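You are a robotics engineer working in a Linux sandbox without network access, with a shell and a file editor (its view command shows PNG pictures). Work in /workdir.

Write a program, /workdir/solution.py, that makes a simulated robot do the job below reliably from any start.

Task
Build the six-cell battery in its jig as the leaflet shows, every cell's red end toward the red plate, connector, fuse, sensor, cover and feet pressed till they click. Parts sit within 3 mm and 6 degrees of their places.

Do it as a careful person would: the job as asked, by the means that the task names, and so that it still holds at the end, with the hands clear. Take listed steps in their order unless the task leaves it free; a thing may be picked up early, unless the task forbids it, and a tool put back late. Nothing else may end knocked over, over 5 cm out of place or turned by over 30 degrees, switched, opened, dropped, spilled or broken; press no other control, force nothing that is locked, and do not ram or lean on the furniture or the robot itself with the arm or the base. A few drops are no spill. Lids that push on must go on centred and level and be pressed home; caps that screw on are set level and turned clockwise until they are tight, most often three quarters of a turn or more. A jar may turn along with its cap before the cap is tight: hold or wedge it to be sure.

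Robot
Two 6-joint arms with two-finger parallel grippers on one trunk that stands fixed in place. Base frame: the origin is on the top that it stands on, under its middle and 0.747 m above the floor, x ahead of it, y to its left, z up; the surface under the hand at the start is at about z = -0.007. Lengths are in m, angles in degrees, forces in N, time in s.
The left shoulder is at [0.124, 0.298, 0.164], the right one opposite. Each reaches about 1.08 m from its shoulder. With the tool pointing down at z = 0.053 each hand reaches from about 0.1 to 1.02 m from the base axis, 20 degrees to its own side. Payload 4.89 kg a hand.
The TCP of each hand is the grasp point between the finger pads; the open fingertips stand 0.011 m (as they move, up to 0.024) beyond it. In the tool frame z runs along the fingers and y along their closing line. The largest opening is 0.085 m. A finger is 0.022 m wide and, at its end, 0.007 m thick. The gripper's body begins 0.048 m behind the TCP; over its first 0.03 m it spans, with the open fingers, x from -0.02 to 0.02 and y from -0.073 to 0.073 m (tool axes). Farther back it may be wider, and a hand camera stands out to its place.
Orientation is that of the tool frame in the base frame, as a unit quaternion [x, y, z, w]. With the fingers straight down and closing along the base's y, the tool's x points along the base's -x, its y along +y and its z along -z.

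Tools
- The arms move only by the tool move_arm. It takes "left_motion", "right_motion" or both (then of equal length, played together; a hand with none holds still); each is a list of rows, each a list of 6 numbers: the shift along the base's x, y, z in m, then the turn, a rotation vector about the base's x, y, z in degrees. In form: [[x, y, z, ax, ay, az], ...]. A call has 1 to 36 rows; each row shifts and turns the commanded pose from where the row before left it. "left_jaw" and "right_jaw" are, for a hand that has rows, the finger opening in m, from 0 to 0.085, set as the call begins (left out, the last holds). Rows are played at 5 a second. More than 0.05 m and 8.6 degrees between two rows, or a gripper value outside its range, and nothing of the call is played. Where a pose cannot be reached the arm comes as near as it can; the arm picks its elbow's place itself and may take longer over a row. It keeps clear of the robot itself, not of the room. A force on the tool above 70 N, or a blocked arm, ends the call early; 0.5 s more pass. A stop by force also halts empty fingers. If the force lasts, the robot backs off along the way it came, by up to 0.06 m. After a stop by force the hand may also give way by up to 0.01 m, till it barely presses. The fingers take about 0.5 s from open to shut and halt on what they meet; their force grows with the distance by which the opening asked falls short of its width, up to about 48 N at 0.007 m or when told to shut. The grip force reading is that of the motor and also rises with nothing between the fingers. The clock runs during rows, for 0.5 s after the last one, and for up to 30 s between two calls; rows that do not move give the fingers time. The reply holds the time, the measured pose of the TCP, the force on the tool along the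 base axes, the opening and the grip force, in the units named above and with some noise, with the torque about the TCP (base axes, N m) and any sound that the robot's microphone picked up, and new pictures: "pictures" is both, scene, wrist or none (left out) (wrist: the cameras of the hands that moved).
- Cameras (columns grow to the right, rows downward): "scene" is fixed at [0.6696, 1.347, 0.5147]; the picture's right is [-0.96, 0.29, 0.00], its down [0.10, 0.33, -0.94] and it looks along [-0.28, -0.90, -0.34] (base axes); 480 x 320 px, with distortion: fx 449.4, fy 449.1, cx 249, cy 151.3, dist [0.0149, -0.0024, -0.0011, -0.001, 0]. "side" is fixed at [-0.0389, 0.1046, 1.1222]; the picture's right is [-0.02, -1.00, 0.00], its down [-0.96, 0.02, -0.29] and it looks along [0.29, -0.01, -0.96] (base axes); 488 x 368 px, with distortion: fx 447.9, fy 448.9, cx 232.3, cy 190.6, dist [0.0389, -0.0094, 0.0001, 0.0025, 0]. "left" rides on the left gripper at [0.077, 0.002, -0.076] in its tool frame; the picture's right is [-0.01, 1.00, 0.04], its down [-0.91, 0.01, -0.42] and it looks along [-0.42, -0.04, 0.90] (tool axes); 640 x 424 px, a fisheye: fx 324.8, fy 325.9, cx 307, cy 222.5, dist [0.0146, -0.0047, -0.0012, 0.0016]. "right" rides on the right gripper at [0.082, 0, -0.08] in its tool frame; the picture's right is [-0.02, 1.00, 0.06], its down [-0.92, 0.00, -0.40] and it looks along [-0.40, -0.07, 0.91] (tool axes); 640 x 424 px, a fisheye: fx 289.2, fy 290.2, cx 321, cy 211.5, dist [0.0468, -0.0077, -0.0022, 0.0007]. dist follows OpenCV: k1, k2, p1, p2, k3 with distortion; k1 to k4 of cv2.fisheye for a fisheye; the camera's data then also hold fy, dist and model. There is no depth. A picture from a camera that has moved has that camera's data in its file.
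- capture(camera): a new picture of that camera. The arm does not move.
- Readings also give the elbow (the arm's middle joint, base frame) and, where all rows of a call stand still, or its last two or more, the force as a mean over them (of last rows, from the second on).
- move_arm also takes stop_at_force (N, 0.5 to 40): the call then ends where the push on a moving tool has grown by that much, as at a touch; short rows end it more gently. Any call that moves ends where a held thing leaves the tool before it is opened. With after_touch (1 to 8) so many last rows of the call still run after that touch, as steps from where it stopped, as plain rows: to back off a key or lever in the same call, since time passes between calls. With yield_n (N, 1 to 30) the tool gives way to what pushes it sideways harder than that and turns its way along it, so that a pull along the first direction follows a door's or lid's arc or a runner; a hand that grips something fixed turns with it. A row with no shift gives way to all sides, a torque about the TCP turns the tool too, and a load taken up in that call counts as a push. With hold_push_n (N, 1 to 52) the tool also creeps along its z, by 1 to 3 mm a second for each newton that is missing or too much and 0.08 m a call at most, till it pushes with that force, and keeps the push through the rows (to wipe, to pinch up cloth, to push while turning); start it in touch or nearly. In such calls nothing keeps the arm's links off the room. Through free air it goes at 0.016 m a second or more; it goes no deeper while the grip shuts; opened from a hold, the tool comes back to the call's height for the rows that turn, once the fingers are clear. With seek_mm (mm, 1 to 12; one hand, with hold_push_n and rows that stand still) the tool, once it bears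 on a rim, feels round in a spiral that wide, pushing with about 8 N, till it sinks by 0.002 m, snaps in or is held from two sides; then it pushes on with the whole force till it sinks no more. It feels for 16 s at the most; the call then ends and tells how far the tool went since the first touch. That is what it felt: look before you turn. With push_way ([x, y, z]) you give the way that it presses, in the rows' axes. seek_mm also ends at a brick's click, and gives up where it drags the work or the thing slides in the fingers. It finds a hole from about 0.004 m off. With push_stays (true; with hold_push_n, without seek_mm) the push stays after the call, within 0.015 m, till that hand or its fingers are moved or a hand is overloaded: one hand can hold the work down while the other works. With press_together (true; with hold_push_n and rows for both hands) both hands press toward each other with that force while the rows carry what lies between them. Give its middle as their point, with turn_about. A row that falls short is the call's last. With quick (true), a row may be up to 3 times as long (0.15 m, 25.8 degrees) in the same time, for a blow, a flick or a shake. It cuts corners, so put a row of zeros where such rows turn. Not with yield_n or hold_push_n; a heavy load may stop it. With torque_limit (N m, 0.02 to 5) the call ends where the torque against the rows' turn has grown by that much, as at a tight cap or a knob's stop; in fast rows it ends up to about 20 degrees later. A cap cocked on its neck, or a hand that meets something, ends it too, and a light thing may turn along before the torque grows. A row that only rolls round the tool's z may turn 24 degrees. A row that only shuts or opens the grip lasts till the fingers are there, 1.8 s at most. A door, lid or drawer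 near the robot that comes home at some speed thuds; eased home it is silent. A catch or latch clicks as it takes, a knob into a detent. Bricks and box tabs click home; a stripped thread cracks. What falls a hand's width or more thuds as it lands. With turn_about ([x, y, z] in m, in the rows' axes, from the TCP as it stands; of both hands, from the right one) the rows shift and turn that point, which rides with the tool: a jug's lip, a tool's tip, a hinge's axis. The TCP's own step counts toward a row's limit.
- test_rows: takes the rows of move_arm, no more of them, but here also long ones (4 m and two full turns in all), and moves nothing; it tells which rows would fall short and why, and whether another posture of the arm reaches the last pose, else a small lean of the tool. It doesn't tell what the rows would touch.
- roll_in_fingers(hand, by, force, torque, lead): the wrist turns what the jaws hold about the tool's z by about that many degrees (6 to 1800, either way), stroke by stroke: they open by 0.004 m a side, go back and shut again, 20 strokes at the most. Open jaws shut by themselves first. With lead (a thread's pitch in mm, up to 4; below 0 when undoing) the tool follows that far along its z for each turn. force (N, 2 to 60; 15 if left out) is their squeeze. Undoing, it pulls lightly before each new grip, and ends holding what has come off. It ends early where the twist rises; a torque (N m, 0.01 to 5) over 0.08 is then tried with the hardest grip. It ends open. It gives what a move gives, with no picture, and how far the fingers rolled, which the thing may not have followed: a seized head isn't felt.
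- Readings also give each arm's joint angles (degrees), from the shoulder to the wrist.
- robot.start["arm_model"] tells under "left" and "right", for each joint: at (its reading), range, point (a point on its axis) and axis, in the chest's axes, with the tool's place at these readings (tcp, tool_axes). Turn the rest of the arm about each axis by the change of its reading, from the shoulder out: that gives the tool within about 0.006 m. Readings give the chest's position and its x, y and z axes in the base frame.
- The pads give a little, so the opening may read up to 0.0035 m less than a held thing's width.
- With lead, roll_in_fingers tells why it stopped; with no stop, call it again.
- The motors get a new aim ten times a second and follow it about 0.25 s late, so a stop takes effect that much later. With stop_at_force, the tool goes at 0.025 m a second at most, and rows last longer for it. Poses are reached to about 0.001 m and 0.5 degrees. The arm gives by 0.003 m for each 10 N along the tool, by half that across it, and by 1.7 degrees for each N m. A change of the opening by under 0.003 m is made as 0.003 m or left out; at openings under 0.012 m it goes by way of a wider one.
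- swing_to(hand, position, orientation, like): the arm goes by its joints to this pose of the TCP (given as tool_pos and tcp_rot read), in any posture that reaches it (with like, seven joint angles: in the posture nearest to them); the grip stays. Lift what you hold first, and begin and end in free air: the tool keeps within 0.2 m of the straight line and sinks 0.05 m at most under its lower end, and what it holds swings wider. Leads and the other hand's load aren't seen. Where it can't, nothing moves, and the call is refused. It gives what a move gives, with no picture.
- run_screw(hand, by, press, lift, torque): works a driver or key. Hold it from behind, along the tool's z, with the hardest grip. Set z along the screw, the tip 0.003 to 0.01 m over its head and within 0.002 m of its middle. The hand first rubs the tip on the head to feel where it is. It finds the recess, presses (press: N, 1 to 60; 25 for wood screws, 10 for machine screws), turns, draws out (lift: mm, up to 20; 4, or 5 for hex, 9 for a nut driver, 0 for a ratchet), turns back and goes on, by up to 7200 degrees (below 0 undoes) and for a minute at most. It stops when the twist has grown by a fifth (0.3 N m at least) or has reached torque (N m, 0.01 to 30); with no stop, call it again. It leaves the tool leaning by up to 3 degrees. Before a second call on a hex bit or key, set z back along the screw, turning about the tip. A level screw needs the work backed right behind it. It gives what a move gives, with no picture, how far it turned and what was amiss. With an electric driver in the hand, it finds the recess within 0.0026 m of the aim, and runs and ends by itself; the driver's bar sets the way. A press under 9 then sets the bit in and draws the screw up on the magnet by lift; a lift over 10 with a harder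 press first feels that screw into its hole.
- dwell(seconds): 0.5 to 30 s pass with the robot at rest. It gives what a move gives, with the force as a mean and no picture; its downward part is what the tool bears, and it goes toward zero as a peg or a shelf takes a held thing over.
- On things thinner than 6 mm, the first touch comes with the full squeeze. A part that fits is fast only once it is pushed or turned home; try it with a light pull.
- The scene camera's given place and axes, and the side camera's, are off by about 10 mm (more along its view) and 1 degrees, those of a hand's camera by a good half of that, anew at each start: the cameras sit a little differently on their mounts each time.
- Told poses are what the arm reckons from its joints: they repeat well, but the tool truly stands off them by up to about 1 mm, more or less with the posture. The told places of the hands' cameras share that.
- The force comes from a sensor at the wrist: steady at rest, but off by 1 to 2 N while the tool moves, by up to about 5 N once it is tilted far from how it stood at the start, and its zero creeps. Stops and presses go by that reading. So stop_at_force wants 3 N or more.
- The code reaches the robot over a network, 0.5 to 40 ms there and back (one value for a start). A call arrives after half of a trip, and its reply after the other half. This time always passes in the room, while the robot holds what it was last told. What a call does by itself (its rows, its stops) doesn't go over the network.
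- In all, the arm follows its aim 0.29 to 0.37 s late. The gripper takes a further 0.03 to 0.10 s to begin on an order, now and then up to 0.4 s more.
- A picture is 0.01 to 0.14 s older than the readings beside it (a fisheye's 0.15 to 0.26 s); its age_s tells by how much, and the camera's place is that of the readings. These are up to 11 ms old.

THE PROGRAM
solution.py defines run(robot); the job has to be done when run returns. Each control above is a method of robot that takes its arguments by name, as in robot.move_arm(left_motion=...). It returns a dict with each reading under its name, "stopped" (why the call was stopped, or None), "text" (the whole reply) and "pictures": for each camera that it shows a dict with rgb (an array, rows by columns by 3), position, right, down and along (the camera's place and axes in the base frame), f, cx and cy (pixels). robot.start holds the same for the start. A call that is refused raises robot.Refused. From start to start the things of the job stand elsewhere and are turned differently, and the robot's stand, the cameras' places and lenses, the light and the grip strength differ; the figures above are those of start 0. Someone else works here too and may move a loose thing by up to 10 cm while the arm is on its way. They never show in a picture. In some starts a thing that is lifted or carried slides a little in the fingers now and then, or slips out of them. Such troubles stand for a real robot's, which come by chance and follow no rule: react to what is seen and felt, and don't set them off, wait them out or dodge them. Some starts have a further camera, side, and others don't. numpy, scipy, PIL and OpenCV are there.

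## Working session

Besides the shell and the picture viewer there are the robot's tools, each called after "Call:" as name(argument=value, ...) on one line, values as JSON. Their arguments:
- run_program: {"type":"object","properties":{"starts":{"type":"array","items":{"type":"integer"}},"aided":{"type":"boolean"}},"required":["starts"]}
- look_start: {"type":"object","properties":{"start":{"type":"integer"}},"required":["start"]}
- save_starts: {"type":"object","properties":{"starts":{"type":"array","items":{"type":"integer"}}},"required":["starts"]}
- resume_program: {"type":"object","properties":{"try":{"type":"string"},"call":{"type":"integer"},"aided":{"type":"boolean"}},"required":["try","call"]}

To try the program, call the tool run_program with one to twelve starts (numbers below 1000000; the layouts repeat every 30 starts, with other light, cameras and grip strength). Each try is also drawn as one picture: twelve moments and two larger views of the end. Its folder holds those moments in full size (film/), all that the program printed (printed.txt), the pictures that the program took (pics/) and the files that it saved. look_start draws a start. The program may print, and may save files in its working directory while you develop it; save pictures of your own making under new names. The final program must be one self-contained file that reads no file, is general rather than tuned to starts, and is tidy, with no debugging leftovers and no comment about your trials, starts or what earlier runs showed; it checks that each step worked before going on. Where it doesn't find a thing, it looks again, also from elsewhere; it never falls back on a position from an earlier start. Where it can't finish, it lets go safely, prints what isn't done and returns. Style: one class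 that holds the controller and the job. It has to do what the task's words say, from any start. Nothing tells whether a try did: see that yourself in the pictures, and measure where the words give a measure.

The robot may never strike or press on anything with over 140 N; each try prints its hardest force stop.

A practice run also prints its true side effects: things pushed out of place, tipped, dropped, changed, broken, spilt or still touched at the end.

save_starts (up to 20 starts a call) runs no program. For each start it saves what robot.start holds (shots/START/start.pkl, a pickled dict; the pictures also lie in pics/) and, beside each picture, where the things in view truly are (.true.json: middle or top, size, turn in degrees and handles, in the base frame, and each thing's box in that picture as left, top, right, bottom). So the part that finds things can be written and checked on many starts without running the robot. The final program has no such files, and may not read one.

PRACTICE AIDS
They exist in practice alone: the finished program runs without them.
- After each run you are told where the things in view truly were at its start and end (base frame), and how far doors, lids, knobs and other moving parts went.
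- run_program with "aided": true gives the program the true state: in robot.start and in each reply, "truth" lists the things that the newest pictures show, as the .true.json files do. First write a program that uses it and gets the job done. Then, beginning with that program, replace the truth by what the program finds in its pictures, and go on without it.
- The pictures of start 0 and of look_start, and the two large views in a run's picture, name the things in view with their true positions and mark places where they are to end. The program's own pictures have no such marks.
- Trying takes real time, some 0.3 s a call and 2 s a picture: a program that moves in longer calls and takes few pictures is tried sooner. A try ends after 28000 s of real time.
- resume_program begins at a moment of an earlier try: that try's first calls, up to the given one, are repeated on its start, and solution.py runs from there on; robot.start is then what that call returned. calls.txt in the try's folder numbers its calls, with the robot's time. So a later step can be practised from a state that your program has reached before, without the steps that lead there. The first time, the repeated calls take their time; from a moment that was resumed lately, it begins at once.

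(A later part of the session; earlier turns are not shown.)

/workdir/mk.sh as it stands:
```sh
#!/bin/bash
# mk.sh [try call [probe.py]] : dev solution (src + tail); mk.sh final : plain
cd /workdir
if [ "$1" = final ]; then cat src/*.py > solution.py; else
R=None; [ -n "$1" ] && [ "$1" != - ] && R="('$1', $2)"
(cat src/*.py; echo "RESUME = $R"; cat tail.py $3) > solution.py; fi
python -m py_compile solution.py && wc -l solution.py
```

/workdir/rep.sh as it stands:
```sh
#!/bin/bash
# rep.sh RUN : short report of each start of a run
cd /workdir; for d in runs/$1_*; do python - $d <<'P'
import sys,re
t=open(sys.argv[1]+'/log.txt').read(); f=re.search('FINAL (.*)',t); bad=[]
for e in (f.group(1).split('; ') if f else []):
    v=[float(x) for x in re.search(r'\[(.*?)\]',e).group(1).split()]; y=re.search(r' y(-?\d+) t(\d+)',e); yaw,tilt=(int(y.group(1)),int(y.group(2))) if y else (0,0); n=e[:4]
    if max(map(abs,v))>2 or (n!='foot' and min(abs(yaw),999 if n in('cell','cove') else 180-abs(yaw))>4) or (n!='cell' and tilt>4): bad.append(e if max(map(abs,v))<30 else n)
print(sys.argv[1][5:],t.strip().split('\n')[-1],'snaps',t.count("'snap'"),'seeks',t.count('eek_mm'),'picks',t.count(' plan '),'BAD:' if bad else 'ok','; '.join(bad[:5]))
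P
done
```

```bash
cd /workdir; ./mk.sh; cp -r src old/src_024
```

```text
2202 solution.py
```

Call:
run_program(starts=[104,103,107,82,119,78,80], aided=true)

```text
start 104: the program ran to its end; ended at 1381 s after 1095 calls; force stops 0; side effects: none; picture: runs/024_start104/film.png
truly, at the start (base frame, m): battery shell middle [0.253, 0.491, 0.015], turned -73.0 degrees; minus plate middle [0.098, 0.6, 0.014], turned -139.0 degrees; link plate middle [0.469, 0.55, 0.008], turned -136.0 degrees; link plate middle [0.165, 0.274, 0.008], turned 28.0 degrees; plus plate middle [0.217, 0.657, 0.001], turned -121.0 degrees; battery cell middle [0.434, -0.315, 0.008], turned -177.0 degrees; battery cell middle [0.261, -0.017, 0.017], turned 96.0 degrees; battery cell middle [0.134, -0.006, 0.008], turned 62.0 degrees; battery cell middle [0.393, 0.142, 0.008], turned 84.0 degrees; battery cell middle [0.15, -0.124, 0.008], turned 68.0 degrees; battery cell middle [0.499, -0.24, 0.015], turned -168.0 degrees; protection board middle [0.136, 0.074, 0.008], turned -156.0 degrees; battery connector middle [0.377, 0.069, 0.003], turned 106.0 degrees; thermal fuse middle [0.528, -0.163, 0.009], turned -105.0 degrees; heat sensor middle [0.371, -0.036, 0.009], turned -132.0 degrees; battery cover middle [0.316, 0.628, 0.011], turned -81.0 degrees
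truly, at the end (base frame, m): battery shell middle [0.276, 0.183, 0.02], turned -78.0 degrees; minus plate middle [0.246, 0.295, 0.022], turned -78.0 degrees; link plate middle [0.278, 0.144, 0.022], turned 102.0 degrees; link plate middle [0.262, 0.219, 0.022], turned 102.0 degrees; plus plate middle [0.294, 0.069, 0.022], turned 102.0 degrees; battery cell middle [0.259, 0.179, 0.022], turned -78.0 degrees; battery cell middle [0.297, 0.109, 0.022], turned -78.0 degrees; battery cell middle [0.266, 0.259, 0.022], turned -78.0 degrees; battery cell middle [0.282, 0.184, 0.022], turned -78.0 degrees; battery cell middle [0.242, 0.254, 0.022], turned -78.0 degrees; battery cell middle [0.274, 0.104, 0.022], turned -78.0 degrees; protection board middle [0.289, 0.235, 0.022], turned 102.0 degrees; battery connector middle [0.303, 0.169, 0.024], turned -78.0 degrees; thermal fuse middle [0.309, 0.137, 0.022], turned -78.0 degrees; heat sensor middle [0.314, 0.114, 0.022], turned -78.0 degrees; battery cover middle [0.276, 0.183, 0.029], turned -78.0 degrees
The battery is built.

start 103: the program ran to its end; ended at 1672 s after 1382 calls; force stops 0; side effects: none; picture: runs/024_start103/film.png
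truly, at the start (base frame, m): battery shell middle [0.246, 0.25, 0.009], turned -91.0 degrees; minus plate middle [0.277, 0.029, 0.011], turned -5.0 degrees; link plate middle [0.122, 0.211, 0.0], turned 15.0 degrees; link plate middle [0.371, 0.128, 0.008], turned 2.0 degrees; plus plate middle [0.15, 0.269, 0.008], turned -55.0 degrees; battery cell middle [0.174, -0.034, 0.002], turned -98.0 degrees; battery cell middle [0.135, -0.277, 0.002], turned -44.0 degrees; battery cell middle [0.53, -0.218, 0.002], turned -83.0 degrees; battery cell middle [0.53, -0.568, 0.002], turned -113.0 degrees; battery cell middle [0.367, -0.343, 0.008], turned -138.0 degrees; battery cell middle [0.405, -0.183, 0.002], turned -136.0 degrees; protection board middle [0.585, -0.26, 0.002], turned 96.0 degrees; battery connector middle [0.389, -0.555, -0.003], turned 36.0 degrees; thermal fuse middle [0.23, -0.442, -0.003], turned 141.0 degrees; heat sensor middle [0.454, -0.321, 0.003], turned -49.0 degrees; battery cover middle [0.418, -0.026, 0.0], turned -61.0 degrees
truly, at the end (base frame, m): battery shell middle [0.307, -0.075, 0.012], turned -75.0 degrees; minus plate middle [0.278, 0.019, 0.014], turned 105.0 degrees; link plate middle [0.311, -0.108, 0.014], turned -75.0 degrees; link plate middle [0.294, -0.044, 0.014], turned -75.0 degrees; plus plate middle [0.328, -0.172, 0.014], turned -75.0 degrees; battery cell middle [0.313, -0.074, 0.014], turned -75.0 degrees; battery cell middle [0.31, -0.143, 0.014], turned -75.0 degrees; battery cell middle [0.293, -0.08, 0.014], turned -75.0 degrees; battery cell middle [0.276, -0.015, 0.014], turned -75.0 degrees; battery cell middle [0.329, -0.138, 0.014], turned -75.0 degrees; protection board middle [0.316, -0.03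, 0.014], turned 105.0 degrees; battery connector middle [0.331, -0.086, 0.016], turned 105.0 degrees; thermal fuse middle [0.338, -0.113, 0.014], turned -75.0 degrees; heat sensor middle [0.343, -0.133, 0.014], turned 105.0 degrees; battery cover middle [0.307, -0.075, 0.02], turned -75.0 degrees; rubber foot middle [0.349, -0.153, 0.027], turned -38.0 degrees
link plate: the fingers didn't close on the link plate
link plate: the fingers didn't close on the link plate
link plate: the left arm stopped short: stopped in row 3 (left hand): the held thing left the tool; the commanded pose is now the measured one
cell: the right arm stopped short: stopped in row 24 (right hand): the held thing left the tool; the commanded pose is now the measured one
The battery is built.

start 107: the simulator could not run this start; take another

start 82: the program ran to its end; ended at 1433 s after 1245 calls; force stops 0; side effects: none; picture: runs/024_start82/film.png
truly, at the start (base frame, m): battery shell middle [0.488, 0.394, 0.014], turned 162.0 degrees; minus plate middle [0.611, 0.254, 0.007], turned 78.0 degrees; link plate middle [0.311, 0.492, 0.013], turned 15.0 degrees; link plate middle [0.331, 0.311, 0.013], turned -167.0 degrees; plus plate middle [0.175, 0.297, 0.007], turned -59.0 degrees; battery cell middle [0.284, -0.448, 0.011], turned -131.0 degrees; battery cell middle [0.34, -0.232, 0.015], turned -71.0 degrees; battery cell middle [0.054, -0.178, 0.008], turned 56.0 degrees; battery cell middle [0.229, -0.338, 0.015], turned 178.0 degrees; battery cell middle [0.266, -0.255, 0.015], turned 91.0 degrees; battery cell middle [0.379, -0.418, 0.015], turned 81.0 degrees; protection board middle [0.485, -0.321, 0.012], turned -33.0 degrees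; battery connector middle [0.345, -0.344, 0.01], turned 12.0 degrees; thermal fuse middle [0.439, -0.105, 0.002], turned 139.0 degrees; heat sensor middle [0.389, -0.35, 0.009], turned 96.0 degrees; battery cover middle [0.453, 0.182, 0.01], turned -102.0 degrees
truly, at the end (base frame, m): battery shell middle [0.333, 0.041, 0.019], turned -97.0 degrees; minus plate middle [0.342, 0.156, 0.021], turned -97.0 degrees; link plate middle [0.332, 0.08, 0.021], turned 83.0 degrees; link plate middle [0.322, 0.004, 0.021], turned -98.0 degrees; plus plate middle [0.312, -0.072, 0.021], turned 83.0 degrees; battery cell middle [0.338, 0.041, 0.022], turned -97.0 degrees; battery cell middle [0.306, -0.033, 0.022], turned -97.0 degrees; battery cell middle [0.328, -0.036, 0.022], turned -97.0 degrees; battery cell middle [0.348, 0.116, 0.022], turned -97.0 degrees; battery cell middle [0.325, 0.119, 0.022], turned -98.0 degrees; battery cell middle [0.315, 0.043, 0.022], turned -97.0 degrees; protection board middle [0.362, 0.085, 0.022], turned -98.0 degrees; battery connector middle [0.353, 0.019, 0.024], turned -97.0 degrees; thermal fuse middle [0.349, -0.013, 0.022], turned -97.0 degrees; heat sensor middle [0.346, -0.037, 0.022], turned 82.0 degrees; battery cover middle [0.333, 0.041, 0.029], turned -97.0 degrees
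The battery is built.

start 119: the program ran to its end; ended at 1329 s after 923 calls; force stops 0; side effects: none; picture: runs/024_start119/film.png
truly, at the start (base frame, m): battery shell middle [0.322, 0.374, 0.01], turned -98.0 degrees; minus plate middle [0.229, 0.246, 0.009], turned -126.0 degrees; link plate middle [0.402, 0.407, 0.009], turned -178.0 degrees; link plate middle [0.337, 0.159, 0.003], turned 16.0 degrees; plus plate middle [0.562, 0.365, 0.003], turned -45.0 degrees; battery cell middle [0.376, 0.038, 0.004], turned -7.0 degrees; battery cell middle [0.159, 0.049, 0.004], turned -175.0 degrees; battery cell middle [0.185, -0.289, 0.01], turned 121.0 degrees; battery cell middle [0.4, -0.159, 0.01], turned 96.0 degrees; battery cell middle [0.08, -0.097, 0.004], turned -130.0 degrees; battery cell middle [0.402, -0.288, 0.004], turned 77.0 degrees; protection board middle [0.036, -0.274, 0.004], turned 31.0 degrees; battery connector middle [0.122, -0.057, -0.001], turned 90.0 degrees; thermal fuse middle [0.292, -0.23, 0.005], turned -173.0 degrees; heat sensor middle [0.259, -0.208, 0.005], turned 83.0 degrees; battery cover middle [0.488, 0.229, 0.005], turned -8.0 degrees
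truly, at the end (base frame, m): battery shell middle [0.25, 0.015, 0.018], turned -92.0 degrees; minus plate middle [0.229, 0.246, 0.009], turned -126.0 degrees; link plate middle [0.402, 0.407, 0.009], turned -178.0 degrees; link plate middle [0.337, 0.159, 0.003], turned 16.0 degrees; plus plate middle [0.562, 0.365, 0.003], turned -45.0 degrees; battery cell middle [0.376, 0.038, 0.004], turned -7.0 degrees; battery cell middle [0.369, -0.057, 0.004], turned 0.0 degrees; battery cell middle [0.185, -0.289, 0.01], turned 121.0 degrees; battery cell middle [0.4, -0.159, 0.01], turned 96.0 degrees; battery cell middle [0.08, -0.097, 0.004], turned -130.0 degrees; battery cell middle [0.402, -0.288, 0.004], turned 77.0 degrees; protection board middle [0.036, -0.274, 0.004], turned 31.0 degrees; battery connector middle [0.122, -0.057, -0.001], turned 90.0 degrees; thermal fuse middle [0.292, -0.23, 0.005], turned -173.0 degrees; heat sensor middle [0.259, -0.208, 0.005], turned 83.0 degrees; battery cover middle [0.488, 0.229, 0.005], turned -8.0 degrees
minus plate: the minus plate wasn't where it had been seen
minus plate: the minus plate wasn't where it had been seen
minus plate: the fingers didn't close on the minus plate
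minus plate: the minus plate wasn't where it had been seen
minus plate: the minus plate wasn't where it had been seen
minus plate: the minus plate wasn't where it had been seen
minus plate: the minus plate wasn't where it had been seen
minus plate: the minus plate wasn't where it had been seen
minus plate: the minus plate wasn't where it had been seen
minus plate: a finger landed on something beside the minus plate
minus plate: a finger landed on something beside the minus plate
minus plate: the minus plate wasn't where it had been seen
minus plate: the minus plate wasn't where it had been seen
minus plate: the minus plate wasn't where it had been seen
minus plate: the minus plate wasn't where it had been seen
minus plate: the minus plate wasn't where it had been seen
minus plate: the minus plate wasn't where it had been seen
minus plate: the minus plate wasn't where it had been seen
minus plate: the minus plate wasn't where it had been seen
minus plate: the minus plate wasn't where it had been seen
minus plate: the minus plate wasn't where it had been seen
minus plate: the minus plate wasn't where it had been seen
minus plate: the minus plate wasn't where it had been seen
Stopping: the minus plate couldn't be fitted
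Not fitted: minus plate, link plate, plus plate, board, connector, fuse, sensor, cell, cover, foot

start 78: the program ran to its end; ended at 1626 s after 1304 calls; force stops 0; side effects: none; picture: runs/024_start78/film.png
truly, at the start (base frame, m): battery shell middle [0.395, 0.246, 0.01], turned -92.0 degrees; minus plate middle [0.086, 0.038, 0.003], turned -60.0 degrees; link plate middle [0.491, 0.396, 0.002], turned -96.0 degrees; link plate middle [0.306, 0.125, 0.009], turned 143.0 degrees; plus plate middle [0.194, 0.31, 0.003], turned 3.0 degrees; battery cell middle [0.234, -0.494, 0.01], turned 104.0 degrees; battery cell middle [0.388, -0.336, 0.01], turned -80.0 degrees; battery cell middle [0.301, -0.545, 0.004], turned -165.0 degrees; battery cell middle [0.417, -0.25, 0.01], turned 4.0 degrees; battery cell middle [0.487, -0.566, 0.004], turned 44.0 degrees; battery cell middle [0.172, -0.371, 0.007], turned -30.0 degrees; protection board middle [0.448, 0.024, 0.004], turned -79.0 degrees; battery connector middle [0.263, -0.278, 0.006], turned 111.0 degrees; thermal fuse middle [0.159, -0.491, -0.001], turned 72.0 degrees; heat sensor middle [0.338, -0.27, 0.005], turned 126.0 degrees; battery cover middle [0.554, 0.24, 0.006], turned -33.0 degrees
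truly, at the end (base frame, m): battery shell middle [0.319, -0.054, 0.014], turned -96.0 degrees; minus plate middle [0.324, 0.05, 0.016], turned -96.0 degrees; link plate middle [0.31, -0.088, 0.016], turned -96.0 degrees; link plate middle [0.317, -0.019, 0.016], turned 84.0 degrees; battery cell middle [0.317, -0.123, 0.017], turned -96.0 degrees; battery cell middle [0.303, -0.052, 0.017], turned -96.0 degrees; battery cell middle [0.31, 0.016, 0.017], turned -96.0 degrees; battery cell middle [0.331, 0.014, 0.017], turned -96.0 degrees; battery cell middle [0.296, -0.121, 0.017], turned -96.0 degrees; protection board middle [0.344, -0.014, 0.017], turned -96.0 degrees; battery connector middle [0.338, -0.073, 0.018], turned -96.0 degrees; thermal fuse middle [0.335, -0.102, 0.017], turned -96.0 degrees; battery cover middle [0.319, -0.054, 0.023], turned -96.0 degrees; rubber foot middle [0.348, 0.034, 0.03], turned 35.0 degrees; rubber foot middle [0.33, -0.146, 0.03], turned 124.0 degrees; leaflet middle [0.604, -0.12, 0.118], turned -92.0 degrees
cell: the right arm can't go that way
cell: the left arm can't go that way
cell: the right arm can't go that way
cell: the left arm can't go that way
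cell: the left arm can't go that way
cell: the right arm can't go that way
cell: the right arm can't go that way
cell: the left arm can't go that way
cell: the right arm can't go that way
The battery is built.

start 80: the program ran to its end; ended at 1329 s after 1143 calls; force stops 0; side effects: none; picture: runs/024_start80/film.png
truly, at the start (base frame, m): battery shell middle [0.454, 0.31, 0.01], turned 49.0 degrees; minus plate middle [0.338, 0.22, 0.009], turned 1.0 degrees; link plate middle [0.203, 0.37, 0.009], turned -127.0 degrees; link plate middle [0.235, 0.229, 0.009], turned 28.0 degrees; plus plate middle [0.158, 0.172, 0.003], turned -49.0 degrees; battery cell middle [0.081, -0.097, 0.004], turned -109.0 degrees; battery cell middle [0.569, -0.329, 0.004], turned -174.0 degrees; battery cell middle [0.327, -0.312, 0.01], turned 178.0 degrees; battery cell middle [0.133, -0.221, 0.004], turned -157.0 degrees; battery cell middle [0.437, -0.283, 0.01], turned 94.0 degrees; battery cell middle [0.398, -0.557, 0.004], turned -6.0 degrees; protection board middle [0.423, -0.004, 0.004], turned 104.0 degrees; battery connector middle [0.467, -0.053, -0.001], turned -176.0 degrees; thermal fuse middle [0.321, -0.261, 0.005], turned 41.0 degrees; heat sensor middle [0.627, -0.395, -0.001], turned -148.0 degrees; battery cover middle [0.272, 0.398, 0.007], turned -75.0 degrees
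truly, at the end (base frame, m): battery shell middle [0.316, -0.045, 0.014], turned -84.0 degrees; minus plate middle [0.301, 0.059, 0.016], turned 96.0 degrees; link plate middle [0.307, -0.011, 0.016], turned -85.0 degrees; link plate middle [0.314, -0.081, 0.016], turned 96.0 degrees; plus plate middle [0.321, -0.15, 0.016], turned -85.0 degrees; battery cell middle [0.328, -0.115, 0.017], turned -84.0 degrees; battery cell middle [0.307, -0.117, 0.017], turned -84.0 degrees; battery cell middle [0.321, -0.045, 0.017], turned -84.0 degrees; battery cell middle [0.315, 0.025, 0.017], turned -84.0 degrees; battery cell middle [0.3, -0.047, 0.017], turned -84.0 degrees; protection board middle [0.333, 0.0, 0.017], turned 95.0 degrees; battery connector middle [0.339, -0.061, 0.018], turned -84.0 degrees; thermal fuse middle [0.342, -0.09, 0.017], turned 96.0 degrees; battery cover middle [0.316, -0.045, 0.023], turned -85.0 degrees; rubber foot middle [0.346, -0.135, 0.03], turned 105.0 degrees; rubber foot middle [0.329, 0.048, 0.03], turned -99.0 degrees
The battery is built.
```

```bash
cd /workdir && ./rep.sh 024; grep leaflet runs/024*/log.txt
```

```text
024_start103 1381 1672s done wall 1620 cpu 205 snaps 6 seeks 0 picks 29 ok 
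024_start104 1094 1380s done wall 1421 cpu 189 snaps 6 seeks 0 picks 24 ok 
024_start119 922 1328s done wall 1409 cpu 424 snaps 0 seeks 0 picks 5 BAD: shel; minu; link; link; plus
024_start78 1303 1625s done wall 1565 cpu 241 snaps 6 seeks 0 picks 33 ok 
024_start80 1142 1329s done wall 1334 cpu 187 snaps 6 seeks 0 picks 22 ok 
024_start82 1244 1433s done wall 1468 cpu 198 snaps 6 seeks 0 picks 23 ok 
runs/024_start103/log.txt:94 112s leaflet [-119.4 209.4] 1.4 1.108
runs/024_start103/log.txt:1381 1672s leaflet [-120.1 209.7] 1.2 1.109
runs/024_start104/log.txt:82 100s leaflet [-43 195.2] -1.1 1.101
runs/024_start104/log.txt:1094 1380s leaflet [-43.3 195.1] -1.1 1.098
runs/024_start119/log.txt:88 110s leaflet [70.3 220.7] -1.4 1.056
runs/024_start119/log.txt:922 1328s leaflet [70.6 220.2] -1.3 1.057
runs/024_start78/log.txt:95 106s leaflet [43.4 204] 3.6 0.959
runs/024_start78/log.txt:1303 1625s leaflet [43.7 203.5] 3.8 0.958
runs/024_start80/log.txt:91 101s leaflet [16.8 198.9] -0.9 1.037
runs/024_start80/log.txt:1142 1329s leaflet [17.2 198] -0.9 1.041
runs/024_start82/log.txt:85 90s leaflet [10.8 177.2] -0.4 1.050
runs/024_start82/log.txt:1244 1433s leaflet [10.7 177.6] -0.2 1.047
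```

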